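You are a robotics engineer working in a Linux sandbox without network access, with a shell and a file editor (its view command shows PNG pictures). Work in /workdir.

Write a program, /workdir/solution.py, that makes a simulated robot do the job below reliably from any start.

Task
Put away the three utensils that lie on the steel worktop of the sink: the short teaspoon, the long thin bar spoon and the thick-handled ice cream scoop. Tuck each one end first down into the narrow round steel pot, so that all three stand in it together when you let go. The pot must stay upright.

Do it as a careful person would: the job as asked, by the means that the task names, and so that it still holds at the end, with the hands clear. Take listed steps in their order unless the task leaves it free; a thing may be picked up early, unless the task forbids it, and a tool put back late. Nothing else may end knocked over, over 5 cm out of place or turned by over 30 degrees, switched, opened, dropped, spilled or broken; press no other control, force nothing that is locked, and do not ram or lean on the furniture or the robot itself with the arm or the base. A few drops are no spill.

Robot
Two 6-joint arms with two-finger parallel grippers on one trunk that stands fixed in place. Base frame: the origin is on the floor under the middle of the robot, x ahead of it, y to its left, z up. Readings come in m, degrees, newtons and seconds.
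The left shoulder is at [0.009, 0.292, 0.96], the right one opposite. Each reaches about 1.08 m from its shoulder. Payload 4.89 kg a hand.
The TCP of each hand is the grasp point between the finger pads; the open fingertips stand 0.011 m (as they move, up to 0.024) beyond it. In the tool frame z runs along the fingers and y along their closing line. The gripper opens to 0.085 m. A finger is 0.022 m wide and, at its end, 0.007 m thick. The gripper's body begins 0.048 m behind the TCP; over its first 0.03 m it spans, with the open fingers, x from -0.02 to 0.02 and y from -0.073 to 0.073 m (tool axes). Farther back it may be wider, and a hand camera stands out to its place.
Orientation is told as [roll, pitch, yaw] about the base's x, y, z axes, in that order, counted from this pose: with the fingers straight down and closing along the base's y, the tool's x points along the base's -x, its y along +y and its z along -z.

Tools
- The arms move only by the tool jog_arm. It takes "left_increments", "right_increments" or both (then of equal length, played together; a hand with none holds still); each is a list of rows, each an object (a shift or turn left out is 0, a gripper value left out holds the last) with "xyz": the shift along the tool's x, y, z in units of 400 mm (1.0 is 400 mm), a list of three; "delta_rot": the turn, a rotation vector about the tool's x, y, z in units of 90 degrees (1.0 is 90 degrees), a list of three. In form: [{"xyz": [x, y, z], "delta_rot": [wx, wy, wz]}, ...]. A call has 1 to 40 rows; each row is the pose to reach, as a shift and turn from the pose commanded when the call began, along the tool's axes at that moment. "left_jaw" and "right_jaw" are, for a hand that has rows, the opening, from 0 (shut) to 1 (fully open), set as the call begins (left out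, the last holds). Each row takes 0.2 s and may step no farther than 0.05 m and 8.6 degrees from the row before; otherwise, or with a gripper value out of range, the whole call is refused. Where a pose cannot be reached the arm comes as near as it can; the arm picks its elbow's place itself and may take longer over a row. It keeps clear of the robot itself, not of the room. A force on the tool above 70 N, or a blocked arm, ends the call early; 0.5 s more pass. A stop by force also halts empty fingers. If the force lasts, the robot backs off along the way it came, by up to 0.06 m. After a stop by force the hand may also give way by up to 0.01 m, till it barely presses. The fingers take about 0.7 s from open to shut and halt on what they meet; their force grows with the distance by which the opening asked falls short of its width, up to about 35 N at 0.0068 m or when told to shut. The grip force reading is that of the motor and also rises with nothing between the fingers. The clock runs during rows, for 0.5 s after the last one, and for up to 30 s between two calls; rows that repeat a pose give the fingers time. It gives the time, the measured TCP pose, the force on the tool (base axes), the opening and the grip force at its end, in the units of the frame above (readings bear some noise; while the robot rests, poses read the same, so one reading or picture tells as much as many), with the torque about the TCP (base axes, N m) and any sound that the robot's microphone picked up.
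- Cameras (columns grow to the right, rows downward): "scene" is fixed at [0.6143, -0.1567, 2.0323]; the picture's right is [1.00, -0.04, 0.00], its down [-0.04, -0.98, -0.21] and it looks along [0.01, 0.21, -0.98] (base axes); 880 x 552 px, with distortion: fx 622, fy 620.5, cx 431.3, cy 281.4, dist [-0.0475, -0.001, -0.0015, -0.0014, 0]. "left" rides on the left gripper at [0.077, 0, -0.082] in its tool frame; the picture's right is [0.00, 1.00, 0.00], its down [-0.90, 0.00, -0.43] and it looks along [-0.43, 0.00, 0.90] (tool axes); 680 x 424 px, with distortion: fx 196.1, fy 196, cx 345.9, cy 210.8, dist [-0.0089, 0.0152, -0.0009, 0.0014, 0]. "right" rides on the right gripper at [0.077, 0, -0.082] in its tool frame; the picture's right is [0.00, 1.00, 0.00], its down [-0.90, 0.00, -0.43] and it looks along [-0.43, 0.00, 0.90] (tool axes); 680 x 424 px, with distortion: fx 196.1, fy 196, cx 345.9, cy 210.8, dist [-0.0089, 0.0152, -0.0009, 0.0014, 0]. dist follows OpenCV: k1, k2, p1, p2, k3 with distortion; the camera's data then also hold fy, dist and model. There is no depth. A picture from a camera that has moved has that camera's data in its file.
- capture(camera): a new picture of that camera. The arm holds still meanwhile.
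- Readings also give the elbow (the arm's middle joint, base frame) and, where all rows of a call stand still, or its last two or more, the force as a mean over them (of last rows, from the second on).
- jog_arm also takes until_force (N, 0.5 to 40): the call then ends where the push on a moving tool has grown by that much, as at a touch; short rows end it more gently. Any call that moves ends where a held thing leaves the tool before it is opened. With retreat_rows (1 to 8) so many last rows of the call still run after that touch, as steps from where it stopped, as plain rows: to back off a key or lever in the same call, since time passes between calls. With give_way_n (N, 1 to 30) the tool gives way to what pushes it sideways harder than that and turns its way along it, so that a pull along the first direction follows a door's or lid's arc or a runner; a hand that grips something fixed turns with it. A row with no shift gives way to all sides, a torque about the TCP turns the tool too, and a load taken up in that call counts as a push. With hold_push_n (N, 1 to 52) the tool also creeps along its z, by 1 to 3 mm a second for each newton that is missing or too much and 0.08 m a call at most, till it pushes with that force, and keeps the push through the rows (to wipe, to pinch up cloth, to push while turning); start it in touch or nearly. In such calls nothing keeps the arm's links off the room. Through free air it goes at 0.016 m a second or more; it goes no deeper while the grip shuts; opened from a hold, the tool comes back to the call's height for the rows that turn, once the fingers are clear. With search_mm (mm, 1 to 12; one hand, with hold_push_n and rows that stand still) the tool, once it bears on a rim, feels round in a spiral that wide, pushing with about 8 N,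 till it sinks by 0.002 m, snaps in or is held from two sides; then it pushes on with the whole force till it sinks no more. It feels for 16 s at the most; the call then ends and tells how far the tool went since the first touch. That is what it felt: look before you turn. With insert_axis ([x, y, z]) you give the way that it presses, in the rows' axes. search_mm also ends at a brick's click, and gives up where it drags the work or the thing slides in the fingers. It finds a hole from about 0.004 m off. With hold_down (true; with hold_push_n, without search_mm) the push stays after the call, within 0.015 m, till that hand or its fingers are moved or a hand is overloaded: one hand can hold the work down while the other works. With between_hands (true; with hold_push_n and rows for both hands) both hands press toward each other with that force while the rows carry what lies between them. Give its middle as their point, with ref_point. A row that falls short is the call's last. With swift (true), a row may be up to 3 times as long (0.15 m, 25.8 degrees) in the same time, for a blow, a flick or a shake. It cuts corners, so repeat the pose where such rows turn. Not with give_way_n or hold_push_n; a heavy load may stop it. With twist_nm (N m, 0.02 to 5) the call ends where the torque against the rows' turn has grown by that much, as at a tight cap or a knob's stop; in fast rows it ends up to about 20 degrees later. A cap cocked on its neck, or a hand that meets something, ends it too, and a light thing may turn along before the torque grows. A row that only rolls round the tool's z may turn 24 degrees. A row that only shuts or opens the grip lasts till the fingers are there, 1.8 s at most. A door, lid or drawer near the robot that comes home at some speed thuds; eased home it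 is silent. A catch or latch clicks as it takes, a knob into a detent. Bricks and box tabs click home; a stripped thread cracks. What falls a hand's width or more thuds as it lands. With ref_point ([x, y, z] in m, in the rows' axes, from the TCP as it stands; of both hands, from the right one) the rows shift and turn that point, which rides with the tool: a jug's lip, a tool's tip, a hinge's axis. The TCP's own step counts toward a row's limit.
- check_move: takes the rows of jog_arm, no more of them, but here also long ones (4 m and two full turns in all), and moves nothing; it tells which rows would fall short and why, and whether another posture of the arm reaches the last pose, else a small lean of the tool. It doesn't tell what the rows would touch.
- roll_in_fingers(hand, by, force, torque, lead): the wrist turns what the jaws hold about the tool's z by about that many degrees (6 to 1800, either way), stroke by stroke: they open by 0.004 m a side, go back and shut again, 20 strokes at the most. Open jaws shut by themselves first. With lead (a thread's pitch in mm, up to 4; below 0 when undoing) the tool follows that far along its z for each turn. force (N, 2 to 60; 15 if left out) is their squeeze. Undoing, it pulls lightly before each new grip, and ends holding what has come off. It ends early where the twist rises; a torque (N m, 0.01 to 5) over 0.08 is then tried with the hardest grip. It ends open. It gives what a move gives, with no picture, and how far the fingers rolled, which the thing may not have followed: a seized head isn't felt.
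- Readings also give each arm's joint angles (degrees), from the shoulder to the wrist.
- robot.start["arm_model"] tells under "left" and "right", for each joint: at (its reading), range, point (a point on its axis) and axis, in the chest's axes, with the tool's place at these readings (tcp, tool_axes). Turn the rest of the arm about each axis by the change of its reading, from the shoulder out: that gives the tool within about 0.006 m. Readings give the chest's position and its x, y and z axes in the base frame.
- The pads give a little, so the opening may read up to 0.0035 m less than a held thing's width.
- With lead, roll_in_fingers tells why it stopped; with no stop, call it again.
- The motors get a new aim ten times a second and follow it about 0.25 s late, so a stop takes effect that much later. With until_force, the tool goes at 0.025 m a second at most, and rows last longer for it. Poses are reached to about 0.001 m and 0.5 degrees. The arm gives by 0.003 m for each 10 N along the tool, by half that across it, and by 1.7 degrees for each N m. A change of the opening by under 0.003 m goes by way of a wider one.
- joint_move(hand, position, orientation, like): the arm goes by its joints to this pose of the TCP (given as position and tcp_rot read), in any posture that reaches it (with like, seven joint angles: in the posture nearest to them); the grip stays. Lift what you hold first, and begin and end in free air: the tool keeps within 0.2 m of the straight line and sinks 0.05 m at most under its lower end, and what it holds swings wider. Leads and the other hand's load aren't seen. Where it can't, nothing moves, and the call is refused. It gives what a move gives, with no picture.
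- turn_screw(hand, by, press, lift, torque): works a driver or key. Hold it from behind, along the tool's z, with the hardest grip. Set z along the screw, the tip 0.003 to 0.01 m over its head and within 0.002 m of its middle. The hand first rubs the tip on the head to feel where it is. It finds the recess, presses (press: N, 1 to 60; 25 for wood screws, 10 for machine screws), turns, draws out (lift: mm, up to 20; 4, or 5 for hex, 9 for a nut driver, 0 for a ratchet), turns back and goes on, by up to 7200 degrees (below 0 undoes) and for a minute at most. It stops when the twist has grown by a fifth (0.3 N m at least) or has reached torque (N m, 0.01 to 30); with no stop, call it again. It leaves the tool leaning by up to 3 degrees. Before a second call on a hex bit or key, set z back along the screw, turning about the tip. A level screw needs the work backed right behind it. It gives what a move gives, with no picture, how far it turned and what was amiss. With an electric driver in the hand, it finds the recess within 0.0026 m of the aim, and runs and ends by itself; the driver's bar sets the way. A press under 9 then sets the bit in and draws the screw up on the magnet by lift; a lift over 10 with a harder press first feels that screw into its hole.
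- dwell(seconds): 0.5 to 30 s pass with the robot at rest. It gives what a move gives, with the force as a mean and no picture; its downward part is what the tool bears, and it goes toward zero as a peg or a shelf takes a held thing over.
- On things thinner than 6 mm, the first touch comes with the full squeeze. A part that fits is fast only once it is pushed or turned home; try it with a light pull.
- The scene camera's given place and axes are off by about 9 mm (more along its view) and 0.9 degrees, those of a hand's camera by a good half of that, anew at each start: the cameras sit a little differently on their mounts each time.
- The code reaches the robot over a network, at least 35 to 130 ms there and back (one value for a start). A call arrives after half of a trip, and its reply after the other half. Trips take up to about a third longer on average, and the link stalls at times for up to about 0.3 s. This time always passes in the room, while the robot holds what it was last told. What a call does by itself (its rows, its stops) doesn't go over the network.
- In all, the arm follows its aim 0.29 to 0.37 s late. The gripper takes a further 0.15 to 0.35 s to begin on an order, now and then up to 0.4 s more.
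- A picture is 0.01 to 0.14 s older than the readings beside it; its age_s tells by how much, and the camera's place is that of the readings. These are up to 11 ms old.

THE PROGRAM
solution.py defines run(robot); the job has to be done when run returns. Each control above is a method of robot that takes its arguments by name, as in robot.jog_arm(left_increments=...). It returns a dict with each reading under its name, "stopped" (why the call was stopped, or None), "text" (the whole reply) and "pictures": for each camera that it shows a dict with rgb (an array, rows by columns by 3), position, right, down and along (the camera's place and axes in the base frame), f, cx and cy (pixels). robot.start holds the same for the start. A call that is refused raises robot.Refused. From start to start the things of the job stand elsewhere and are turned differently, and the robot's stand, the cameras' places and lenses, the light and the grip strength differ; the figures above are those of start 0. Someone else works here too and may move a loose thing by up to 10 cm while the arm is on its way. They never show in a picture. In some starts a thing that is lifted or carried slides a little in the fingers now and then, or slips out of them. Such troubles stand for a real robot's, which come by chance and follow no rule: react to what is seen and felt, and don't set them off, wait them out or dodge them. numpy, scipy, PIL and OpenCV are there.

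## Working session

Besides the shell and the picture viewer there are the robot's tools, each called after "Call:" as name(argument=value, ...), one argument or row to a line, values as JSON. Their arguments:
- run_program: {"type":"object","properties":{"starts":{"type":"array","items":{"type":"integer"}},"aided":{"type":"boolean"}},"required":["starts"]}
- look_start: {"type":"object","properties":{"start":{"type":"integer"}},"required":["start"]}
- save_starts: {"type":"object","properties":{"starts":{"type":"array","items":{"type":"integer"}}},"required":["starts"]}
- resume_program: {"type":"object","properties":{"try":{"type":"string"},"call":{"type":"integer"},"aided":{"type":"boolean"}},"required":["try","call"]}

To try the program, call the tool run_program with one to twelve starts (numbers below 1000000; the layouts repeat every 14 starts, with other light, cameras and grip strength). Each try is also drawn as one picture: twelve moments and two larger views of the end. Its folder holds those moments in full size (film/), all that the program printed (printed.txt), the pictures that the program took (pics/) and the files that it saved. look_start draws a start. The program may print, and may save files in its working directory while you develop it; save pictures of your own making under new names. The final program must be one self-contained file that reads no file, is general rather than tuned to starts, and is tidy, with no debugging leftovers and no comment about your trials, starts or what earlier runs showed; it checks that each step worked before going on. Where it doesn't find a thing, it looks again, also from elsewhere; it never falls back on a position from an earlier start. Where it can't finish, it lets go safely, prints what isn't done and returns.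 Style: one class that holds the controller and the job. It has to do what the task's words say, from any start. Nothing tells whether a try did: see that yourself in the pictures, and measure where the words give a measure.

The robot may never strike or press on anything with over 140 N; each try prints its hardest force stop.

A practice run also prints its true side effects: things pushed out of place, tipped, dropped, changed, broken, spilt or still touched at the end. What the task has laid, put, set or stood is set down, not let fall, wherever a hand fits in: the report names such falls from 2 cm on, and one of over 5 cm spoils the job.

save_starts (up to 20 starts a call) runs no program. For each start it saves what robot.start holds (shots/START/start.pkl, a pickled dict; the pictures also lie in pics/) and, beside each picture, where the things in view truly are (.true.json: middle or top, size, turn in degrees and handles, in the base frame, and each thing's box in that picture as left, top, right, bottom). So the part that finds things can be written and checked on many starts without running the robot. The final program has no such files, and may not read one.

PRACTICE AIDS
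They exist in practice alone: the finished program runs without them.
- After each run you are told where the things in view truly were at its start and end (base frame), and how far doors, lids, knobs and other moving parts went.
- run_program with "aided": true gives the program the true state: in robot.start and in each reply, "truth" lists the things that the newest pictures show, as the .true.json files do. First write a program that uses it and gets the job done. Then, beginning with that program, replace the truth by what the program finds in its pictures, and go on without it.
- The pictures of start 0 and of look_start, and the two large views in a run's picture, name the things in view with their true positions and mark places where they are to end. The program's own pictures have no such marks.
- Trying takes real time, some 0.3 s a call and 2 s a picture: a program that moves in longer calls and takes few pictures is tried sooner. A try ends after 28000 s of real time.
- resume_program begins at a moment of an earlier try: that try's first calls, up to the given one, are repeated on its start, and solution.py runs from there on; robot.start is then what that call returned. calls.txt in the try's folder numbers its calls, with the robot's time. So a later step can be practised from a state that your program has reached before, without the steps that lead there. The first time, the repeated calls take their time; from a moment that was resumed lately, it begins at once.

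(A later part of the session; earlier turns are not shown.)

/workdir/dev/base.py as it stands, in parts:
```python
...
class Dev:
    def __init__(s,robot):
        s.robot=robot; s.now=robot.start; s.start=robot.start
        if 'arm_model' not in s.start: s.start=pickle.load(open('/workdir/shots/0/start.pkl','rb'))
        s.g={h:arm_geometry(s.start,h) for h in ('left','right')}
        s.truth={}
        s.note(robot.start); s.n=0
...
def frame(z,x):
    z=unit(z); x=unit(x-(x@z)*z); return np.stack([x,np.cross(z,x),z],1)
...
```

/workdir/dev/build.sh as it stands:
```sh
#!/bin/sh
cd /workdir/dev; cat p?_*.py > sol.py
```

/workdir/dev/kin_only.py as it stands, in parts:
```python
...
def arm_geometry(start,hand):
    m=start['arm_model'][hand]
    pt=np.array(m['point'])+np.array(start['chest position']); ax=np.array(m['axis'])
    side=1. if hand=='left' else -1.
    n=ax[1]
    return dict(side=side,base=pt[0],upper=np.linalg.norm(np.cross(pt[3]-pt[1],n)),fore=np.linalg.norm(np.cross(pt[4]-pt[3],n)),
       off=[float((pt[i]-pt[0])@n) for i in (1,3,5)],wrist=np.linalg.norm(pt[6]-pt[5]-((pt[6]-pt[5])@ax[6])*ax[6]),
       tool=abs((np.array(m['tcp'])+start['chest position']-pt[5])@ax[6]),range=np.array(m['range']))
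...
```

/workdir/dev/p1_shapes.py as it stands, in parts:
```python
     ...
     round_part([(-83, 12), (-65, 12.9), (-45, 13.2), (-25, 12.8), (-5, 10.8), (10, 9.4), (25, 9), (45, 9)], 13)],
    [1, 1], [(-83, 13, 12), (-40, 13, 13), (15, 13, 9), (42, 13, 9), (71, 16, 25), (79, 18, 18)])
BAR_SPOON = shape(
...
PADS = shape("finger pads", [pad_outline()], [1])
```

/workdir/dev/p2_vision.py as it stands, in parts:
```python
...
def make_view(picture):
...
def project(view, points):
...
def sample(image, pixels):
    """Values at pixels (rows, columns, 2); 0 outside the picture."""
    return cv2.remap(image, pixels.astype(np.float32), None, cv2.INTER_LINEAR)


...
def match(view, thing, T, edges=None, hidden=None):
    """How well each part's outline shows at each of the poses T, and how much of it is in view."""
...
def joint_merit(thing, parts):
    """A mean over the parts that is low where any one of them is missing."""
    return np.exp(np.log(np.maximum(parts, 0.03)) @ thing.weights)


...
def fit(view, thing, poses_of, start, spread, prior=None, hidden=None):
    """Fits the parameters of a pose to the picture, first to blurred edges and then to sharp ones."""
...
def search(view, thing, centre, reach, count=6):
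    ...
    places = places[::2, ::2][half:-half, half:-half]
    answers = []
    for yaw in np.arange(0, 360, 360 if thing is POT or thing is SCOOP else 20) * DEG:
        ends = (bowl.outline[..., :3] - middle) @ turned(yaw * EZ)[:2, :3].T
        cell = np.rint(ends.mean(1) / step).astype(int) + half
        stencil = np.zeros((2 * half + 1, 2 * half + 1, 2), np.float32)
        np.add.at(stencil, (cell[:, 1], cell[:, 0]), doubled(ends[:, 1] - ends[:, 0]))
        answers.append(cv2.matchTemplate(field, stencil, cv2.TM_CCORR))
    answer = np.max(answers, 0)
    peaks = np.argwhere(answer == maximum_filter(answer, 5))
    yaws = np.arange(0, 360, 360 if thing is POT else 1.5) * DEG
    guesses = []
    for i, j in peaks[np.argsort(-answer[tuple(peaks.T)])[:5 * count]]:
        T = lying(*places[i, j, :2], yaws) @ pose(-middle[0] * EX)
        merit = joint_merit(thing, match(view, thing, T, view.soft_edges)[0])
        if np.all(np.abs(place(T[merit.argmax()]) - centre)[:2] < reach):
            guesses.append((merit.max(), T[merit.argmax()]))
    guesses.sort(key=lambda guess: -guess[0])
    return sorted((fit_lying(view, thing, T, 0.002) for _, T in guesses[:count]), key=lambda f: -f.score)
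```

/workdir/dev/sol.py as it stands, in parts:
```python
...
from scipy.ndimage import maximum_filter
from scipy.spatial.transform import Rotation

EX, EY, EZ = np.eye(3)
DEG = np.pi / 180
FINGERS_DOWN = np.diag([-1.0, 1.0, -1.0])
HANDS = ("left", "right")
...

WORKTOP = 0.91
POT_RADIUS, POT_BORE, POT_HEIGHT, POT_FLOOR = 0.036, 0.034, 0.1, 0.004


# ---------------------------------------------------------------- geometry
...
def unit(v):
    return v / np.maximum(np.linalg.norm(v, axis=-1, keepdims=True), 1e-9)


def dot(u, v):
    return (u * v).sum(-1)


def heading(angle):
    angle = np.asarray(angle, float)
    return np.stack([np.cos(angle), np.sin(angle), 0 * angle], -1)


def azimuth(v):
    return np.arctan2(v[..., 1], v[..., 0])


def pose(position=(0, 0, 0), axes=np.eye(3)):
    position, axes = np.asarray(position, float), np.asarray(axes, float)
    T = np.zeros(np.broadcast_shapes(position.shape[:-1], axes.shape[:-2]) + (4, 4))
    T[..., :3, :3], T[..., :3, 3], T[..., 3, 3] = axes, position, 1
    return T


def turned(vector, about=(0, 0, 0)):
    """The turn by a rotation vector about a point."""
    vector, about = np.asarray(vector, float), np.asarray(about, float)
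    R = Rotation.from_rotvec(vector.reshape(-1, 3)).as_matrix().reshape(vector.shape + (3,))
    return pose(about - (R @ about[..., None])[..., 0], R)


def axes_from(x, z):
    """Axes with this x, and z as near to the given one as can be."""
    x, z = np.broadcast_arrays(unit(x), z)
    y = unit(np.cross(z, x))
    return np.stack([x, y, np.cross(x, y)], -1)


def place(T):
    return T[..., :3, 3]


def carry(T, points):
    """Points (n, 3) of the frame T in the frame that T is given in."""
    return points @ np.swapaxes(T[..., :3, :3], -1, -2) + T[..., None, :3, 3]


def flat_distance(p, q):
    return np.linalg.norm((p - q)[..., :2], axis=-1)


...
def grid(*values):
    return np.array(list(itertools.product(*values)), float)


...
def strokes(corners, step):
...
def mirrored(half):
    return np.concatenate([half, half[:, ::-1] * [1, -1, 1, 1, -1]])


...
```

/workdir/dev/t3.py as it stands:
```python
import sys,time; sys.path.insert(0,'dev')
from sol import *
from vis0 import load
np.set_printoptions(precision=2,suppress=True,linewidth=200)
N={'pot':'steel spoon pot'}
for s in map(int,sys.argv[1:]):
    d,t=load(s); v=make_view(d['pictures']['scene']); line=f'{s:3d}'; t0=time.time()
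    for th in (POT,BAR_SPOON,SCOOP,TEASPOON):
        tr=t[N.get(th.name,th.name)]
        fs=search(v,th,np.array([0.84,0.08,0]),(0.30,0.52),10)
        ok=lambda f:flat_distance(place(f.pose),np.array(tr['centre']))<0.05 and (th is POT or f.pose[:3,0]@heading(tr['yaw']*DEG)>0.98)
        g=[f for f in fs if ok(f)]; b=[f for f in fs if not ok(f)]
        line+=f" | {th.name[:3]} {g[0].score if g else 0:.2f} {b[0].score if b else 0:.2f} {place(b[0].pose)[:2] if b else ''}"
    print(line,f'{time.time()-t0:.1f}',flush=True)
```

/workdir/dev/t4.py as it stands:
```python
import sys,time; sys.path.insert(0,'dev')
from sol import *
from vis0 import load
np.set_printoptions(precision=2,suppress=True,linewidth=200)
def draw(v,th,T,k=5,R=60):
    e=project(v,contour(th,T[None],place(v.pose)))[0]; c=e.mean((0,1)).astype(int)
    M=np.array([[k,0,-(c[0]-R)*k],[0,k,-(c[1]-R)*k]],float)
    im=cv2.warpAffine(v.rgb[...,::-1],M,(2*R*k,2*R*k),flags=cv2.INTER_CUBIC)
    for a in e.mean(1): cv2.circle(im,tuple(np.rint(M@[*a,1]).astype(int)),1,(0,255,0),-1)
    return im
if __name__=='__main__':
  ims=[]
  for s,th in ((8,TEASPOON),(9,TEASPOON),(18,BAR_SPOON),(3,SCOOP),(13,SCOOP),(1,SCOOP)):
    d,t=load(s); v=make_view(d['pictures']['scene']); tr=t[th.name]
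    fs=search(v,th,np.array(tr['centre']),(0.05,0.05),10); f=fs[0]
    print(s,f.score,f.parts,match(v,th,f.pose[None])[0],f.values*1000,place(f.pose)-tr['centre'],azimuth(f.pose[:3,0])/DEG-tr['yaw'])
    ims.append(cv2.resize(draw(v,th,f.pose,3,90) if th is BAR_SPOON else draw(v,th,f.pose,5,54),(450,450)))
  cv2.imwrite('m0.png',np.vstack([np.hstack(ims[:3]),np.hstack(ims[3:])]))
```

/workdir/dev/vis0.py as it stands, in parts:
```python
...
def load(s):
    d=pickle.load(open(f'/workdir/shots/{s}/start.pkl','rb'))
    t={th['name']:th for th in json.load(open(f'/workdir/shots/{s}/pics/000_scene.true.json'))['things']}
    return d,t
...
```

View /workdir/m0.png

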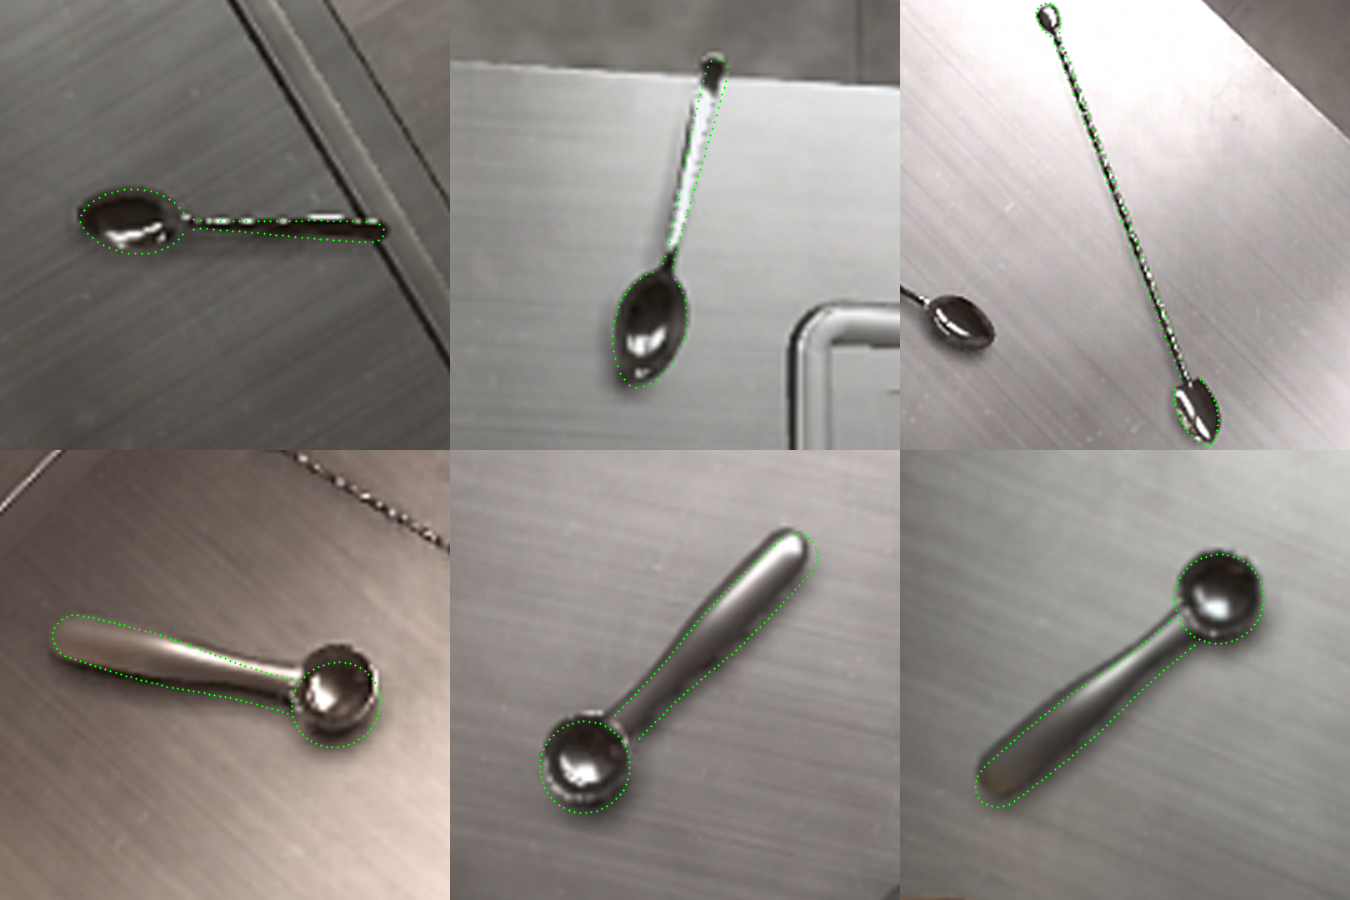

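```bash
cd /workdir; python3 - <<'E'
s=open('dev/p2_vision.py').read()
s=s.replace('''    answer = np.max(answers, 0)
''','''    straight = np.linalg.norm(cv2.GaussianBlur(field, (0, 0), 7), axis=-1)[half:-half, half:-half]
    answer = np.max(answers, 0) / len(bowl.outline) - 0.8 * straight
''').replace("[:5 * count]","[:6 * count]")
open('dev/p2_vision.py','w').write(s)
s=open('dev/p1_shapes.py').read()
s=s.replace("(71, 16, 25), (79, 18, 18)])","(71, 16, 25), (79, 18, 18)],\n    halo=(0.012, 0.015, 0.018, 0.021))")
open('dev/p1_shapes.py','w').write(s)
E
dev/build.sh; python3 dev/t3.py $(seq 0 19)
cat > dev/t5.py <<'E'
import sys,time; sys.path.insert(0,'dev')
from sol import *
from vis0 import load
from t4 import draw
np.set_printoptions(precision=1,suppress=True,linewidth=200)
def tool(d,h): return pose(d[h+'_position'],Rotation.from_euler('xyz',d[h+'_tcp_rot'],degrees=True).as_matrix()@FINGERS_DOWN)
al=unit(np.array([-0.4302,0,0.9027])); NOM=pose([0.0771,0,-0.0815],axes_from(EY,al))
V=[];ims=[]
for s in range(20):
  d,t=load(s)
  for h in HANDS:
    v=make_view(d['pictures'][h]); v.pose=np.eye(4)
    poses=lambda x:np.linalg.inv(NOM@pose(x[:,:3])@turned(x[:,3:]))
    g=grid(*[np.arange(-.012,.0121,.002)]*3,[0],[0],[0])
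    sc=match(v,PADS,poses(g),v.soft_edges)[0][:,0]
    f=fit(v,PADS,poses,g[sc.argmax()],[.001]*3+[.004]*3,prior=np.array([.004]*3+[.006]*3))
    V.append(np.r_[f.values[:3]*1000,f.values[3:]/DEG]); 
    print(s,h,V[-1],f'{match(v,PADS,f.pose[None])[0][0,0]:.2f}',end=' | ' if h=='left' else '\n')
    if s in (1,5,7): ims.append(draw(v,PADS,f.pose,3,115)[200:500])
print(np.mean(V,0),np.std(V,0))
cv2.imwrite('m0.png',np.vstack([np.hstack(ims[i:i+2]) for i in (0,2,4)]))
E
python3 dev/t5.py
```

```text
  0 | pot 0.94 0.42 [ 1.09 -0.24] | bar 0.69 0.42 [ 0.78 -0.18] | ice 0.84 0.45 [ 1.14 -0.39] | tea 0.87 0.58 [0.73 0.01] 3.8
  1 | pot 0.76 0.69 [0.93 0.58] | bar 0.80 0.47 [ 0.62 -0.01] | ice 0.73 0.52 [0.64 0.07] | tea 0.97 0.73 [0.65 0.04] 3.6
  2 | pot 0.88 0.32 [ 0.99 -0.19] | bar 0.79 0.42 [ 0.64 -0.05] | ice 0.66 0.35 [ 0.63 -0.29] | tea 0.79 0.63 [ 0.72 -0.07] 3.6
  3 | pot 0.99 0.29 [ 0.92 -0.27] | bar 0.69 0.49 [0.57 0.01] | ice 0.62 0.46 [0.68 0.51] | tea 0.88 0.51 [ 0.78 -0.23] 3.7
  4 | pot 0.87 0.33 [0.59 0.46] | bar 0.76 0.40 [0.59 0.32] | ice 0.74 0.48 [0.7  0.57] | tea 0.77 0.69 [0.76 0.31] 3.7
  5 | pot 1.03 0.36 [0.71 0.42] | bar 0.99 0.41 [ 0.8 -0.4] | ice 0.77 0.51 [ 1.09 -0.39] | tea 0.88 0.70 [0.66 0.09] 3.6
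  6 | pot 0.99 0.48 [0.83 0.51] | bar 0.87 0.46 [ 1.05 -0.36] | ice 0.83 0.48 [0.74 0.53] | tea 0.90 0.44 [0.75 0.09] 3.6
  7 | pot 0.80 0.54 [0.99 0.53] | bar 0.68 0.45 [ 0.64 -0.13] | ice 0.64 0.39 [0.82 0.5 ] | tea 0.69 0.60 [0.73 0.26] 3.6
  8 | pot 1.04 0.63 [0.93 0.57] | bar 0.86 0.41 [0.89 0.44] | ice 0.67 0.45 [0.76 0.52] | tea 0.59 0.68 [0.69 0.05] 3.6
  9 | pot 0.93 0.48 [0.94 0.54] | bar 1.02 0.45 [ 0.64 -0.07] | ice 0.77 0.40 [0.75 0.48] | tea 0.72 0.72 [ 0.71 -0.12] 3.8
 10 | pot 0.83 0.24 [ 1.05 -0.03] | bar 1.00 0.43 [ 1.   -0.34] | ice 0.88 0.38 [ 0.87 -0.35] | tea 0.97 0.73 [ 0.74 -0.1 ] 3.6
 11 | pot 0.77 0.33 [ 1.01 -0.27] | bar 0.89 0.43 [ 0.96 -0.35] | ice 0.69 0.33 [ 1.02 -0.22] | tea 0.79 0.60 [0.65 0.13] 3.5
 12 | pot 0.88 0.44 [0.89 0.53] | bar 0.74 0.46 [0.61 0.04] | ice 0.64 0.45 [0.72 0.46] | tea 0.99 0.70 [ 0.64 -0.07] 3.6
 13 | pot 0.86 0.31 [0.97 0.51] | bar 0.77 0.50 [0.59 0.01] | ice 0.66 0.41 [0.73 0.56] | tea 0.78 0.70 [0.72 0.1 ] 3.6
 14 | pot 1.01 0.63 [0.99 0.53] | bar 0.85 0.48 [ 0.77 -0.16] | ice 0.92 0.37 [0.79 0.51] | tea 1.02 0.64 [0.72 0.03] 3.7
 15 | pot 0.83 0.65 [0.93 0.6 ] | bar 0.79 0.52 [0.6  0.32] | ice 0.80 0.49 [0.62 0.09] | tea 0.97 0.73 [0.62 0.06] 3.7
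 16 | pot 0.74 0.35 [ 0.99 -0.29] | bar 0.81 0.45 [0.62 0.18] | ice 0.61 0.36 [ 0.68 -0.06] | tea 0.84 0.73 [ 0.7  -0.08] 3.6
 17 | pot 0.98 0.74 [0.92 0.55] | bar 0.93 0.40 [ 0.74 -0.35] | ice 0.76 0.48 [0.7  0.51] | tea 0.63 0.73 [ 0.63 -0.08] 3.5
 18 | pot 0.99 0.29 [ 0.56 -0.04] | bar 0.73 0.42 [ 0.92 -0.33] | ice 0.65 0.36 [0.86 0.15] | tea 0.86 0.65 [0.75 0.32] 3.6
 19 | pot 0.95 0.39 [ 1.   -0.17] | bar 0.00 0.47 [1.02 0.45] | ice 0.75 0.43 [1.06 0.44] | tea 0.59 0.58 [0.65 0.13] 3.6
0 left [ 1.5  2.9  1.2 -0.2  0.2  0.1] 0.79 | 0 right [ 0.1  2.8  3.3 -0.1 -0.  -0.2] 0.78
1 left [-5.7  5.9  1.8 -0.1  0.  -0.1] 0.77 | 1 right [ 0.9 -0.7 -3.  -0.1 -0.   0.2] 0.77
2 left [ 1.9  0.8 -7.9 -0.   0.  -0.1] 0.81 | 2 right [-2.3  0.7 10.3  0.  -0.1 -0.4] 0.76
3 left [ 1.7 -0.9  7.3 -0.1  0.1  0.2] 0.80 | 3 right [ 1.   1.1  6.  -0.  -0.1 -0. ] 0.82
4 left [ 0.1 -3.6  5.2 -0.1  0.1  0.1] 0.78 | 4 right [-3.5  3.4 -1.3 -0.1 -0.  -0. ] 0.80
5 left [ 0.9  1.2 -5.1 -0.1  0.1  0.1] 0.82 | 5 right [ 5.7 -0.5 13.3  0.   0.1 -0.5] 0.80
6 left [-3.   3.8  5.9  0.  -0.2 -0.2] 0.73 | 6 right [ 2.7 -2.1 -2.9 -0.1  0.1  0. ] 0.78
7 left [ 4.6  1.  -4.1 -0.1  0.1 -0.2] 0.77 | 7 right [  2.6   2.4 -11.9  -0.2  -0.   -0.3] 0.81
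8 left [ 5.7  6.3  8.4 -0.2  0.2  0.1] 0.77 | 8 right [-4.3 -1.7 -0.1 -0.1 -0.1 -0. ] 0.75
9 left [-1.4 -0.3 -2.2 -0.   0.1  0. ] 0.80 | 9 right [ 0.5  3.3  0.6 -0.1  0.1  0.1] 0.77
10 left [-3.3  2.7  1.7 -0.1  0.1  0.2] 0.80 | 10 right [ 3.8  1.9 -7.6 -0.1  0.1  0. ] 0.74
11 left [-0.5 -0.5 -4.2 -0.1  0.   0.1] 0.84 | 11 right [ 4.7  7.6 11.4 -0.1 -0.1 -0.2] 0.79
12 left [ 5.   1.7  0.9 -0.1  0.2 -0.2] 0.79 | 12 right [ 1.5 -2.7  5.5 -0.1  0.   0.1] 0.81
13 left [ 4.3 -0.4  6.  -0.1  0.2  0.2] 0.81 | 13 right [ 4.7 -0.9  1.8 -0.  -0.  -0.1] 0.83
14 left [ 5.7 -1.  12.6 -0.1  0.1  0. ] 0.45 | 14 right [-3.   2.2 -0.5 -0.3 -0.2 -0.3] 0.70
15 left [-4.6  4.   2.7 -0.1  0.1  0. ] 0.80 | 15 right [-1.6  2.3  5.6 -0.  -0.1  0. ] 0.78
16 left [ 2.  -0.6 -1.1 -0.2  0.1 -0. ] 0.77 | 16 right [-1.5 -0.2  5.6  0.   0.1  0.4] 0.79
17 left [-3.8  0.2 -2.5 -0.1  0.1 -0.1] 0.78 | 17 right [-0.7 -3.5  0.  -0.   0.  -0.1] 0.79
18 left [-0.2 -2.6 13.1 -0.1  0.   0.1] 0.81 | 18 right [ 5.4 -0.9 -6.8 -0.1  0.1  0.1] 0.81
19 left [-4.1  4.   6.5 -0.2  0.   0.1] 0.79 | 19 right [ 5.1 -3.9 -0.8 -0.   0.1  0. ] 0.80
[ 0.7  0.9  1.9 -0.1  0.  -0. ] [3.3 2.7 6.  0.1 0.1 0.2]
```

View /workdir/m0.png

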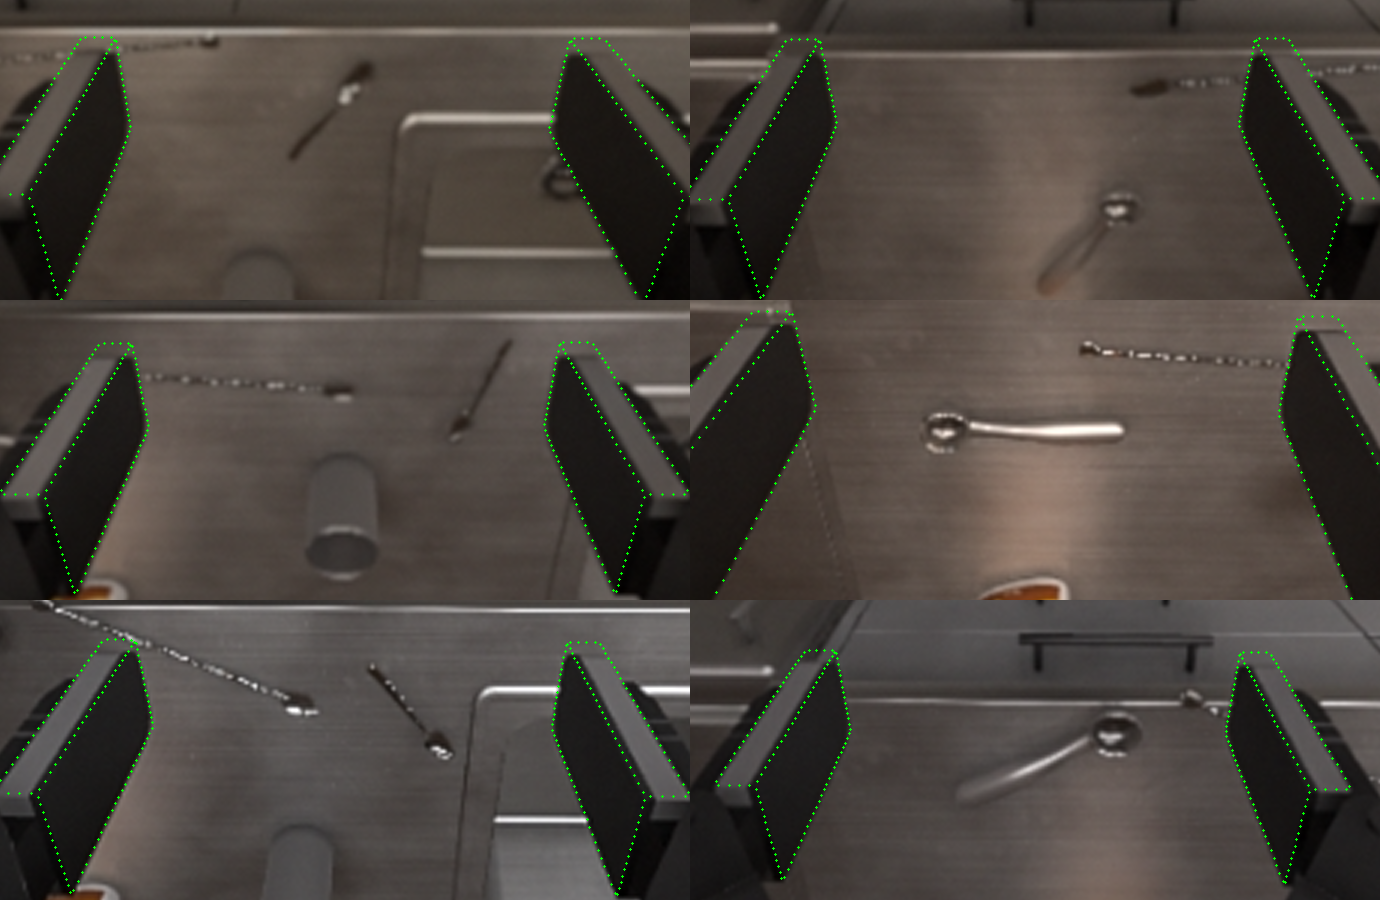

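```bash
cd /workdir; cat > dev/t6.py <<'E'
import sys,time; sys.path.insert(0,'dev')
from sol import *
from vis0 import load
from t4 import draw
from scipy.optimize import minimize
np.set_printoptions(precision=2,suppress=True,linewidth=200)
al=unit(np.array([-0.4302,0,0.9027])); NOM=pose([0.0771,0,-0.0815],axes_from(EY,al))
poses=lambda x:np.linalg.inv(NOM@pose(x[:,:3])@turned(x[:,3:]))
def pads(p):
    w,outer,root,ch,cx=p/1000; near,far,inner,tip=w,-w,0.0426,0.011
    edges=[((near,inner,tip-ch),(near,inner,root),22),((near,outer,tip-ch),(near,outer,root),22),((far,inner,tip-ch),(far,inner,root),22),
      ((near-cx,inner,tip),(far+cx,inner,tip),12),((near,inner,root),(far,inner,root),12),((near,inner,tip-ch),(near,outer,tip-ch),4),((near,inner,root),(near,outer,root),4)]
    return Record(outline=mirrored(np.concatenate([strokes(np.pad(e[:2],((0,0),(0,2))),np.linalg.norm(np.subtract(e[0],e[1]))/e[2]) for e in edges])),weights=np.ones(1),part=np.zeros(196,int),halo=PADS.halo)
views=[];X=[]
for s in range(20):
  d,t=load(s)
  for h in HANDS:
    v=make_view(d['pictures'][h]); v.pose=np.eye(4); views.append(v)
    g=grid(*[np.arange(-.012,.0121,.002)]*2,np.arange(-.021,.022,.003),[0],[0],[0])
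    X.append(g[match(v,PADS,poses(g),v.soft_edges)[0][:,0].argmax()])
p=np.array([11,49,-26.5,2,1.]); 
for it in range(8):
    P=pads(p)
    X=[fit(v,P,poses,x,[.0007]*3+[.003]*3,prior=np.array([.004,.004,.007]+[.008]*3)).values for v,x in zip(views,X)]
    X=np.array(X)
    f=lambda q:-np.mean([match(v,pads(q[:5]),poses((x+np.r_[q[5:]/1000,0,0,0])[None]))[0][0,0] for v,x in zip(views[::2],X[::2])])
    r=minimize(f,np.r_[p,0,0,0],method='Nelder-Mead',options=dict(maxfev=250,initial_simplex=np.r_[p,0,0,0]+np.vstack([np.zeros(8),np.eye(8)*0.5])))
    p=r.x[:5]; X[:,:3]+=r.x[5:]/1000; print(p,r.fun,X.mean(0)*[1000,1000,1000,57,57,57],X.std(0)*[1000,1000,1000,57,57,57],flush=True)
ims=[draw(views[i],pads(p),poses(X[i][None])[0],3,115)[200:500] for i in (2,11)]
cv2.imwrite('m0.png',np.hstack(ims))
E
time python3 dev/t6.py
```

```text
[ 11.76  47.65 -25.82   5.93   5.46] -0.9824995326390653 [ 0.71  1.49  2.75 -0.09  0.03 -0.02] [3.22 2.63 6.19 0.09 0.15 0.18]
[ 11.78  47.62 -26.07   6.1    9.24] -1.0101669752567708 [ 0.58  1.53  2.51 -0.07  0.09  0.03] [3.09 2.56 6.21 0.09 0.17 0.19]
[ 11.78  47.62 -26.07   6.1    9.71] -1.0112616217077737 [ 0.62  1.53  2.5  -0.08  0.08  0.05] [3.07 2.55 6.21 0.1  0.18 0.2 ]
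[ 11.78  47.62 -26.07   6.1    9.78] -1.0114080284786804 [ 0.61  1.55  2.5  -0.07  0.08  0.05] [3.08 2.55 6.2  0.11 0.18 0.19]
[ 11.78  47.62 -26.07   6.1    9.84] -1.01127601349572 [ 0.62  1.53  2.5  -0.08  0.08  0.05] [3.07 2.54 6.2  0.1  0.18 0.2 ]
[ 11.78  47.62 -26.07   6.1    9.95] -1.0114704839339166 [ 0.63  1.51  2.52 -0.09  0.08  0.05] [3.09 2.54 6.21 0.1  0.17 0.19]
[ 11.78  47.62 -26.07   6.1    9.92] -1.0112174359494077 [ 0.61  1.54  2.5  -0.08  0.08  0.05] [3.08 2.54 6.22 0.11 0.18 0.2 ]
[ 11.78  47.62 -26.07   6.1    9.9 ] -1.011440878320046 [ 0.61  1.55  2.51 -0.07  0.08  0.05] [3.09 2.53 6.22 0.1  0.17 0.2 ]
real	0m50.848s
user	0m54.251s
sys	0m0.739s
```

```bash
cd /workdir; cat > dev/p1_shapes.py <<'E'
# ---------------------------------------------------------------- shapes
# A utensil's frame: origin under its middle as it lies, x toward the bowl, z up. An outline is a
# set of short strokes; each end of one is (x, y, z, ahead, aside), the last two being offsets at
# right angles to the line of sight, which give the contour of a round part from any side.

def strokes(corners, step):
    corners = np.array(corners, float)
    flat = corners[:, :3] + np.pad(corners[:, 3:], ((0, 0), (0, 1)))
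    run = np.r_[0, np.cumsum(np.linalg.norm(np.diff(flat, axis=0), axis=1))]
    marks = np.linspace(0, run[-1], max(1, round(run[-1] / step)) + 1)
    points = np.stack([np.interp(marks, run, column) for column in corners.T], -1)
    return np.stack([points[:-1], points[1:]], 1)


def mirrored(half):
    return np.concatenate([half, half[:, ::-1] * [1, -1, 1, 1, -1]])


def flat_part(profile_mm, step=0.003):
    """From rows of (x, half width, height)."""
    return mirrored(strokes(np.pad(np.array(profile_mm) / 1000, ((0, 0), (0, 2))), step))


def round_part(profile_mm, height_mm):
    """From rows of (x, radius), beginning with a domed end."""
    x, radius = profile_mm[0]
    dome = [(x, 0, height_mm, -radius * np.cos(t), radius * np.sin(t)) for t in np.linspace(0, 1.3, 5)]
    side = [(x, 0, height_mm, 0, radius) for x, radius in profile_mm]
    return mirrored(strokes(np.array(dome + side) / 1000, 0.003))


def circle(x_mm, radius_mm, height_mm):
    angles = np.linspace(np.pi, 0, 25)
    return flat_part([(x_mm + radius_mm * np.cos(t), radius_mm * np.sin(t), height_mm) for t in angles])


def widened(outline, by):
    run = unit(np.diff(outline[..., :2] + outline[..., 3:], axis=1))
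    return outline + by * np.pad(run[..., ::-1] * [-1, 1], ((0, 0), (0, 0), (3, 0)))


def shape(name, parts, weights=(1,), halo=(0.006, 0.009, 0.012, 0.015)):
    """An outline in parts that are judged one by one, with a halo where no such edges should run."""
    thing = Record(name=name, outline=np.concatenate(parts), weights=np.array(weights) / sum(weights),
                   part=np.concatenate([[i] * len(part) for i, part in enumerate(parts)]))
    thing.halo = Record(outline=np.concatenate([widened(thing.outline, by) for by in halo]),
                        weights=thing.weights, part=np.tile(thing.part, len(halo)))
    return thing


def utensil(thing, balls_mm, **handling):
    """Adds balls (x, height, radius) that fill the thing, and its spine: a frame at the handle's end."""
    balls = np.array(balls_mm) / 1000
    x = np.linspace(balls[0, 0], balls[-1, 0], round((balls[-1, 0] - balls[0, 0]) / 0.007) + 1)
    thing.balls = np.stack([x, 0 * x, np.interp(x, balls[:, 0], balls[:, 1])], -1)
    thing.radii = np.interp(x, balls[:, 0], balls[:, 2])
    along = unit(thing.balls[14] - thing.balls[0])
    thing.spine = pose(thing.balls[0] - thing.radii[0] * along, axes_from(along, EZ))
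    vars(thing).update(handling)
    return thing


# Handling. grips: (x, height, width) of the places to hold it by on its way into the pot; other_grips:
# further ones that do for shifting it; tilts: how far the hand may lean toward the handle's end, the
# best first; play: what the fingers open beyond the width.
TEASPOON = utensil(
    shape("teaspoon",
          [flat_part([(23, 3.5, 12), (26, 7.5, 12), (31, 11, 12), (38, 13.6, 12), (45, 14.3, 12),
                      (53, 13.3, 12.3), (60, 10.6, 12.6), (66, 6.5, 13), (69, 3, 13), (70, 0, 13)]),
           flat_part([(-70, 0, 2), (-69, 2.8, 2), (-66, 4.3, 2), (-59, 4.5, 2), (-40, 4.1, 4), (-20, 3.1, 7),
                      (0, 2.1, 11), (15, 1.7, 13), (21, 2.2, 13)])], (1, 1)),
    [(-66, 2, 4), (-20, 6, 3), (18, 12, 3), (32, 9, 10), (45, 9, 13), (62, 11, 8)],
    grips=[(0.046, 0.011, 0.0285)], other_grips=[], tilts=(20, 28, 12), play=0.018)
SCOOP = utensil(
    shape("ice cream scoop",
          [circle(71, 23.7, 25),
           round_part([(-83, 12), (-65, 12.9), (-45, 13.2), (-25, 12.8), (-5, 10.8), (10, 9.4), (25, 9),
                       (45, 9)], 13)], (1, 1), halo=(0.012, 0.015, 0.018, 0.021)),
    [(-83, 13, 12), (-40, 13, 13), (15, 13, 9), (42, 13, 9), (71, 16, 25), (79, 18, 18)],
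    grips=[(0.026, 0.013, 0.0185)], other_grips=[(0.0, 0.013, 0.022), (-0.03, 0.013, 0.026)],
    tilts=(18, 24, 10), play=0.02)
BAR_SPOON = utensil(
    shape("bar spoon",
          [flat_part([(105, 8, 5), (112, 10.8, 5), (122, 12, 5), (131, 10.5, 5), (139, 6.3, 5), (145, 0, 5)]),
           flat_part([(-120, 2.2, 3.5), (103, 2.2, 3.5)], 0.005),
           flat_part([(-145, 0, 3.5), (-144, 4, 3.5), (-141, 6.7, 3.5), (-136, 7.5, 3.5), (-129, 6, 3.5),
                      (-122, 2.5, 3.5)])], (1.5, 2, 0.7)),
    [(-138, 3.5, 7), (-120, 3.5, 2.5), (100, 3.5, 2.5), (112, 4, 10), (124, 4, 12), (139, 4, 6)],
    grips=[(0.055, 0.0035, 0.004), (0.03, 0.0035, 0.004)],
    other_grips=[(0.0, 0.0035, 0.004), (-0.05, 0.0035, 0.004), (0.085, 0.0035, 0.004)], tilts=(0,), play=0.018)
UTENSILS = (TEASPOON, SCOOP, BAR_SPOON)
POT = shape("pot", [circle(0, 35.3, 100)], halo=(-0.017, -0.014, -0.011, -0.008, -0.005, 0.005, 0.008))


def pad_outline():
    """The edges of the two open finger pads that a hand's camera sees, in the tool frame."""
    near, far, inner, outer, tip, bevel, root = 0.0115, -0.0115, 0.0426, 0.0477, 0.011, 0.006, -0.026
    edges = [((near, inner, bevel), (near, inner, root)), ((near, outer, bevel), (near, outer, root)),
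             ((far, inner, bevel), (far, inner, root)), ((0.6 * near, inner, tip), (0.6 * far, inner, tip)),
             ((near, inner, root), (far, inner, root)), ((near, inner, root), (near, outer, root))]
    return mirrored(np.concatenate([strokes(np.pad(edge, ((0, 0), (0, 2))), 0.0015) for edge in edges]))


PADS = shape("finger pads", [pad_outline()])


def standing(thing, foot, along, facing):
    """The pose of a utensil with its handle's end at foot and its upper side turned toward facing."""
    return pose(foot, axes_from(along, facing)) @ np.linalg.inv(thing.spine)


E
cat > dev/p3_arm.py <<'E'
# ---------------------------------------------------------------- arm and room
# Joints are in radians: swing, shoulder, elbow, wrist tilt, wrist swivel, wrist roll.

def read_arm(start, hand):
    model = start["arm_model"][hand]
    points = np.array(model["point"]) + start["chest position"]
    across, along = np.array(model["axis"][1]), np.array(model["axis"][6])
    limits = np.delete(model["range"], 2, 0) + [5.0, -5.0]
    limits[2, 0], limits[4] = 15, (25, 155)  # well away from a stretched elbow and a flat wrist
    return Record(side=1 if hand == "left" else -1, base=points[0], limits=limits * DEG,
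                  offsets=(points[[1, 3, 5]] - points[0]) @ across,
                  upper=np.linalg.norm(np.cross(points[3] - points[1], across)),
                  fore=np.linalg.norm(np.cross(points[4] - points[3], across)),
                  wrist=np.linalg.norm(np.cross(points[6] - points[5], along)),
                  tool=abs((np.add(model["tcp"], start["chest position"]) - points[5]) @ along))


def joints_for(arm, T):
    """The joints, elbow up, that give these tool poses, and whether they are within easy reach."""
    x, z = T[..., :3, 0], T[..., :3, 2]
    hub = place(T) - arm.tool * z - arm.base
    swing = azimuth(hub) - np.arcsin(np.clip(arm.offsets[2] / np.hypot(hub[..., 0], hub[..., 1]), -1, 1))
    out = heading(swing)
    across = np.cross(EZ, out)
    link = unit(np.cross(z, across))
    wrist = hub - arm.wrist * link
    ahead, up = dot(wrist, out), wrist[..., 2]
    elbow = np.arccos(np.clip((ahead ** 2 + up ** 2 - arm.upper ** 2 - arm.fore ** 2)
                              / (2 * arm.upper * arm.fore), -1, 1))
    shoulder = np.arctan2(ahead, up) - np.arctan2(arm.fore * np.sin(elbow), arm.upper + arm.fore * np.cos(elbow))
    q = np.stack([-arm.side * swing, shoulder, elbow, shoulder + elbow + np.arctan2(link[..., 2], dot(link, out)),
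                  np.arccos(np.clip(-arm.side * dot(z, across), -1, 1)),
                  arm.side * np.arctan2(dot(np.cross(link, x), z), -dot(link, x))], -1)
    return q, np.all((q > arm.limits[:, 0]) & (q < arm.limits[:, 1]), -1)


def posture(arm, q):
    """The tool poses at these joints, with the centres and radii of balls that cover the arm."""
    swing, shoulder, elbow, tilt, swivel, roll = (q[..., i, None] for i in range(6))
    out = heading(-arm.side * swing[..., 0])
    across = np.cross(EZ, out)
    bend = arm.base + arm.upper * (np.sin(shoulder) * out + np.cos(shoulder) * EZ)
    wrist = bend + arm.fore * (np.sin(shoulder + elbow) * out + np.cos(shoulder + elbow) * EZ)
    link = np.cos(tilt - shoulder - elbow) * out + np.sin(tilt - shoulder - elbow) * EZ
    z = np.sin(swivel) * np.cross(across, link) - arm.side * np.cos(swivel) * across
    x = arm.side * np.sin(roll) * np.cross(z, link) - np.cos(roll) * link
    knuckle = wrist + arm.offsets[2] * across
    hub = knuckle + arm.wrist * link
    balls = [(arm.base + t * (bend - arm.base) + arm.offsets[0] * across, 0.07) for t in (0.5, 0.75, 1)]
    balls += [(bend + t * (wrist - bend) + arm.offsets[1] * across, 0.055) for t in np.linspace(0, 1, 7)]
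    balls += [(point, 0.05) for point in ((wrist + knuckle) / 2, knuckle - 0.025 * link, (knuckle + hub) / 2,
                                          hub - 0.025 * z, hub + 0.03 * z)]
    return (pose(hub + arm.tool * z, axes_from(x, z)), np.stack([ball[0] for ball in balls], -2),
            np.array([ball[1] for ball in balls]))


def fingertips(gap):
    """How far the fingertips stand beyond the TCP; they swing on links as they close."""
    return np.sqrt(0.057 ** 2 - (gap / 2 - 0.0055) ** 2) - 0.0328


def hand_balls(gap):
    """Balls (x, y, z, radius) in the tool frame that cover the finger pads, and the rest of the hand."""
    tip, half = fingertips(gap), gap / 2
    pads = [(x, side * (half + 0.005), tip - back, 0.006)
            for x in (-0.006, 0.006) for side in (-1, 1) for back in (0.006, 0.017, 0.028)]
    body = [(0, side * y, z, radius) for side in (-1, 1)
            for y, z, radius in ((half + 0.008, tip - 0.048, 0.018), (0.033 + 0.4 * half, -0.045, 0.02),
                                 (0.052, -0.07, 0.022))]
    body += [(0, 0, -0.08, 0.036), (0, 0, -0.12, 0.043), (0, 0, -0.165, 0.043),
             (0.082, 0, -0.092, 0.032), (0.055, 0, -0.12, 0.026)]
    return np.array(pads), np.array(body)


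def distances(points, room):
    """From each point to the nearest obstacle other than the worktop."""
    def past(side, above):
        return np.where((side > 0) & (above > 0), np.hypot(side, above), np.maximum(side, above))

    nearest = BACK_WALL - points[..., 0]
    for centre, radius, top in room.posts:
        nearest = np.minimum(nearest, past(flat_distance(points, centre) - radius, points[..., 2] - top))
    if room.pot is not None:
        wall = np.abs(flat_distance(points, room.pot) - (POT_RADIUS + POT_BORE) / 2) - (POT_RADIUS - POT_BORE) / 2
        nearest = np.minimum(nearest, past(wall, points[..., 2] - WORKTOP - POT_HEIGHT))
    flat = points.reshape(-1, 3).astype(np.float32)
    for centres, radii in room.balls:
        middle = centres.mean(0)
        near = np.linalg.norm(flat - middle, axis=1) < (np.linalg.norm(centres - middle, axis=1) + radii).max() + 0.12
        gaps = np.full(len(flat), np.inf)
        gaps[near] = (cdist(flat[near], centres) - radii).min(1)
        nearest = np.minimum(nearest, gaps.reshape(nearest.shape))
    return nearest


def clearance(points, radii, room, worktop=True):
    """The least free space around balls (..., n, 3)."""
    free = distances(points, room)
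    return ((np.minimum(free, points[..., 2] - WORKTOP) if worktop else free) - radii).min(-1)


def grasp_on(thing, grip, tilt, roll, flipped=False):
    """The tool's pose in a lying utensil's frame, the lowest corner of its fingers just off the worktop.

    The hand's camera is on the side of the handle's end, unless flipped.
    """
    x, height, width = grip
    axes = (turned(roll * DEG * EX) @ turned(tilt * DEG * EY))[:3, :3] @ FINGERS_DOWN
    if flipped:
        axes = axes * [-1, -1, 1]
    back = (fingertips(width) - (height - 0.0006 - corner_drop(axes, width)) / -axes[2, 2])
    return pose(np.array([x, 0, height]) - back * axes[:, 2], axes)


def corner_drop(axes, gap):
    """How far the fingertips' lowest corner lies under the point midway between them."""
    return 0.009 * abs(axes[2, 0]) + (gap / 2 + 0.005) * abs(axes[2, 1])


def resample(path, lengths):
    """Points along a path, a unit of lengths apart at most, and closer near its two ends."""
    total = lengths[-1]
    count = int(np.ceil(total + min(total, 2.0)))
    pace = np.minimum(1, np.minimum(np.arange(1, count + 1), np.arange(count, 0, -1)) / 3)
    marks = np.cumsum(pace) / pace.sum() * total
    return np.stack([np.interp(marks, lengths, column) for column in path.T], -1)


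def stride(T, step):
    """The running length of a series of poses, in steps of this many metres or the like in degrees."""
    shift = np.linalg.norm(np.diff(place(T), axis=0), axis=-1) / step
    turn = Rotation.from_matrix(np.swapaxes(T[:-1, :3, :3], 1, 2) @ T[1:, :3, :3]).magnitude() / DEG
    return np.r_[0, np.cumsum(np.maximum(shift, turn / min(7.5, 200 * step + 1)) + 1e-6)]


def between(T0, T1, shares):
    """Poses on the straight way from T0 to T1."""
    turn = Rotation.from_matrix(T0[:3, :3].T @ T1[:3, :3]).as_rotvec()
    shares = np.asarray(shares, float)[:, None]
    return pose(place(T0) + shares * (place(T1) - place(T0)), T0[:3, :3] @ turned(shares * turn)[:, :3, :3])


E
python3 - <<'E'
s=open('/workdir/dev/p0_head.py').read()
s=s.replace("from scipy.spatial.transform","from scipy.spatial.distance import cdist\nfrom scipy.spatial.transform")
s=s.replace('''WORKTOP = 0.91
''','''WORKTOP = 0.91
BACK_WALL = 1.19
TAP_ZONE = (np.array([1.12, 0.74, 0.0]), 0.2, 1.3)  # an upright cylinder that the arms stay out of
''')
open('/workdir/dev/p0_head.py','w').write(s)
s=open('/workdir/dev/p2_vision.py').read()
s+='''def fit_standing(view, thing, pot, guess=None):
    """The best fit of a utensil that stands in the pot (at the place pot), near guess if one is given."""
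    eye, rim = place(view.pose), WORKTOP + POT_HEIGHT
    foot_radius, rim_radius = POT_BORE - thing.radii[0], POT_BORE - min(thing.radii[15], 0.009)

    def poses_of(v):
        lean, skew, roll, foot_in, rim_in, raised = v.T[:, :, None]
        foot = pot - (foot_radius - np.abs(foot_in)) * heading((lean + skew)[:, 0]) + (POT_FLOOR + raised) * EZ
        along = pot + (rim_radius - np.abs(rim_in)) * heading(lean[:, 0]) + POT_HEIGHT * EZ - foot
        return standing(thing, foot, along, heading((lean + roll)[:, 0]))

    def hidden(points):
        through = eye + (points - eye) * (rim - eye[2]) / np.minimum(points[..., 2:] - eye[2], -1e-3)
        return (points[..., 2] < rim) & (flat_distance(through, pot) > POT_BORE - 0.002)

    if guess is None:
        tries = grid(np.arange(0, 360, 6) * DEG, np.arange(-60, 61, 20) * DEG, np.arange(0, 360, 30) * DEG,
                     [0], [0, 0.008], [0])
        found, seen = match(view, thing, poses_of(tries), view.soft_edges, hidden)
        merit = joint_merit(thing, found / np.maximum(seen, 0.4))
        starts = []
        for _ in range(4):
            starts.append(tries[merit.argmax()])
            merit[np.cos(tries[:, 0] - starts[-1][0]) > np.cos(15 * DEG)] = 0
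    else:
        starts = [guess]
    spread, prior = [0.06, 0.15, 0.25, 0.003, 0.003, 0.003], np.array([99, 1, 99, 0.01, 0.01, 0.004])
    return max((fit(view, thing, poses_of, start, spread, prior, hidden) for start in starts), key=lambda f: f.score)


def orange_votes(view, places):
    """For places on the worktop, how well a spray bottle there would account for the orange in view."""
    hue, saturation, value = np.moveaxis(cv2.cvtColor(view.rgb, cv2.COLOR_RGB2HSV), -1, 0)
    orange = cv2.morphologyEx(((hue < 22) & (saturation > 165) & (value > 110)).astype(np.uint8),
                              cv2.MORPH_OPEN, np.ones((2, 2)))
    away = cv2.distanceTransform(1 - orange, cv2.DIST_L2, 3)
    votes = 0
    for height in (0.06, 0.22):
        points = places + height * EZ
        pixels = project(view, points)
        depth = (points - place(view.pose)) @ view.pose[:3, 2]
        miss = sample(np.minimum(away, 500), pixels) * depth / view.focal[0]
        votes = votes + np.exp(-(miss / 0.04) ** 2) * (sample(np.ones_like(away), pixels) > 0.99) * (depth > 0.05)
    return votes


def cover(view, centres, radii):
    """Marks what these balls hide."""
    depths = (centres - place(view.pose)) @ view.pose[:3, 2]
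    for pixel, depth, radius in zip(project(view, centres), depths, np.broadcast_to(radii, len(centres))):
        if depth > 0.03:
            cv2.circle(view.clear, tuple(np.rint(pixel).astype(int).tolist()), int(radius * view.focal[0] / depth) + 2, 0, -1)


def cover_fingers(view, tool, gap):
    """Marks what a hand hides from its own camera."""
    tip, half = fingertips(gap), gap / 2
    pad = grid((-0.012, 0.012), (half - 0.001, half + 0.011), (tip + 0.001, tip - 0.04))
    linkage = np.vstack([pad[1::2], [(0.012, 0.075, -0.035), (0.02, 0.075, -0.075), (0.02, 0.012, -0.075)]])
    palm = grid((-0.04, 0.04), (-0.04, 0.04), (-0.08,)).tolist() + grid((-0.02, 0.02), (-0.02, 0.02), (-0.05,)).tolist()
    for corners in (pad, pad * [1, -1, 1], linkage, linkage * [1, -1, 1], np.array(palm)):
        cv2.fillConvexPoly(view.clear, cv2.convexHull(np.rint(project(view, carry(tool, corners))).astype(np.int32)), 0)


'''
s=s.replace('''    peaks = np.argwhere(answer == maximum_filter(answer, 5))''','''    peaks = np.argwhere(answer == maximum_filter(answer, 4))''')
open('/workdir/dev/p2_vision.py','w').write(s)
E
dev/build.sh
cat > dev/t7.py <<'E'
import sys,time; sys.path.insert(0,'dev')
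from sol import *
from vis0 import load
np.set_printoptions(precision=3,suppress=True,linewidth=200)
def tool(d,h): return pose(d[h+'_position'],Rotation.from_euler('xyz',d[h+'_tcp_rot'],degrees=True).as_matrix()@FINGERS_DOWN)
d,t=load(0)
for h in HANDS:
    a=read_arm(d,h); q,ok=joints_for(a,tool(d,h)); print(q/DEG,ok,d[h+'_joint angles'])
    qs=q+np.random.uniform(-.4,.4,(1000,6)); T=posture(a,qs)[0]; print(np.median(np.abs(joints_for(a,T)[0]-qs)))
print([fingertips(g) for g in (.085,.0455,.0425,.02,.003)])
x,y=np.meshgrid(np.arange(.55,1.3,.01),np.arange(-.6,.7,.01)); P=np.dstack([x,y,0*x+WORKTOP]); ims=[]
for s in range(20):
    d,t=load(s); vs=[make_view(p) for p in d['pictures'].values()]
    V=[orange_votes(v,P) for v in vs]; S=sum(V); b=P.reshape(-1,3)[S.argmax()]; print(s,b[:2],round(S.max(),2),[round(float(v.ravel()[S.argmax()]),1) for v in V],P.reshape(-1,3)[V[0].argmax()][:2],end=' | ' if s%2==0 else '\n')
d,t=load(1); v=make_view(d['pictures']['right']); cover_fingers(v,tool(d,'right'),.085)
import pickle; e=pickle.load(open('runs/002_start5/07_jaw0_left.pkl','rb')); w=make_view(e['pic']); cover_fingers(w,tool(e['read'],'left'),0)
cv2.imwrite('m0.png',np.hstack([u.rgb[...,::-1]+(1-u.clear[...,None])*[0,40,0] for u in (v,w)]))
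E
python3 dev/t7.py
```

```text
[ 21.752 -11.753  77.323  65.57   90.     21.752] True [21.8, -11.8, 0.0, 77.3, 65.6, 90.0, 21.7]
1.1102230246251565e-16
[ 2.938 -4.975 79.846 74.871 90.     2.938] True [2.9, -4.9, 0.0, 79.8, 74.9, 90.0, 2.9]
1.1102230246251565e-16
[np.float64(0.010558966777357591), np.float64(0.021527134104423362), np.float64(0.021980813246975442), np.float64(0.024022090774627435), np.float64(0.024059475903317994)]
0 [ 1.05 -0.19] 3.99 [2.0, 1.0, 1.0] [ 1.05 -0.19] | 1 [ 0.99 -0.05] 3.16 [1.4, 1.0, 0.8] [ 1.01 -0.06]
2 [ 0.98 -0.17] 3.88 [1.9, 1.0, 1.0] [ 0.97 -0.15] | 3 [ 0.97 -0.27] 2.93 [1.9, 1.0, 0.0] [ 0.97 -0.26]
4 [ 1.   -0.08] 4.82 [1.8, 1.0, 2.0] [ 1.01 -0.09] | 5 [ 0.97 -0.14] 3.93 [1.9, 1.0, 1.0] [ 0.97 -0.14]
6 [ 1.03 -0.09] 3.92 [1.9, 1.0, 1.0] [ 1.03 -0.08] | 7 [1.03 0.04] 2.95 [2.0, 0.0, 1.0] [1.03 0.06]
8 [1.04 0.  ] 3.86 [1.9, 1.0, 1.0] [1.05 0.02] | 9 [ 1.02 -0.05] 2.0 [0.0, 1.0, 1.0] [0.91 0.69]
10 [ 1.05 -0.17] 2.8 [1.8, 0.0, 1.0] [ 1.06 -0.18] | 11 [ 0.98 -0.17] 3.83 [1.8, 1.0, 1.0] [ 0.98 -0.14]
12 [ 0.96 -0.22] 4.87 [1.9, 2.0, 1.0] [ 0.95 -0.22] | 13 [ 0.98 -0.17] 2.92 [1.9, 1.0, 0.0] [ 0.98 -0.16]
14 [ 1.04 -0.17] 3.13 [1.2, 1.0, 0.9] [ 1.07 -0.16] | 15 [ 1.02 -0.06] 2.77 [1.8, 1.0, 0.0] [ 1.02 -0.06]
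16 [ 0.96 -0.17] 2.95 [1.9, 1.0, 0.0] [ 0.96 -0.17] | 17 [ 0.99 -0.29] 3.71 [1.7, 1.0, 1.0] [ 1.   -0.29]
18 [ 0.99 -0.1 ] 4.87 [1.9, 1.0, 2.0] [ 0.97 -0.06] | 19 [ 0.97 -0.16] 3.99 [2.0, 1.0, 1.0] [ 0.97 -0.16][ WARN:0@1.492] global loadsave.cpp:1063 imwrite_ Unsupported depth image for selected encoder is fallbacked to CV_8U.
```

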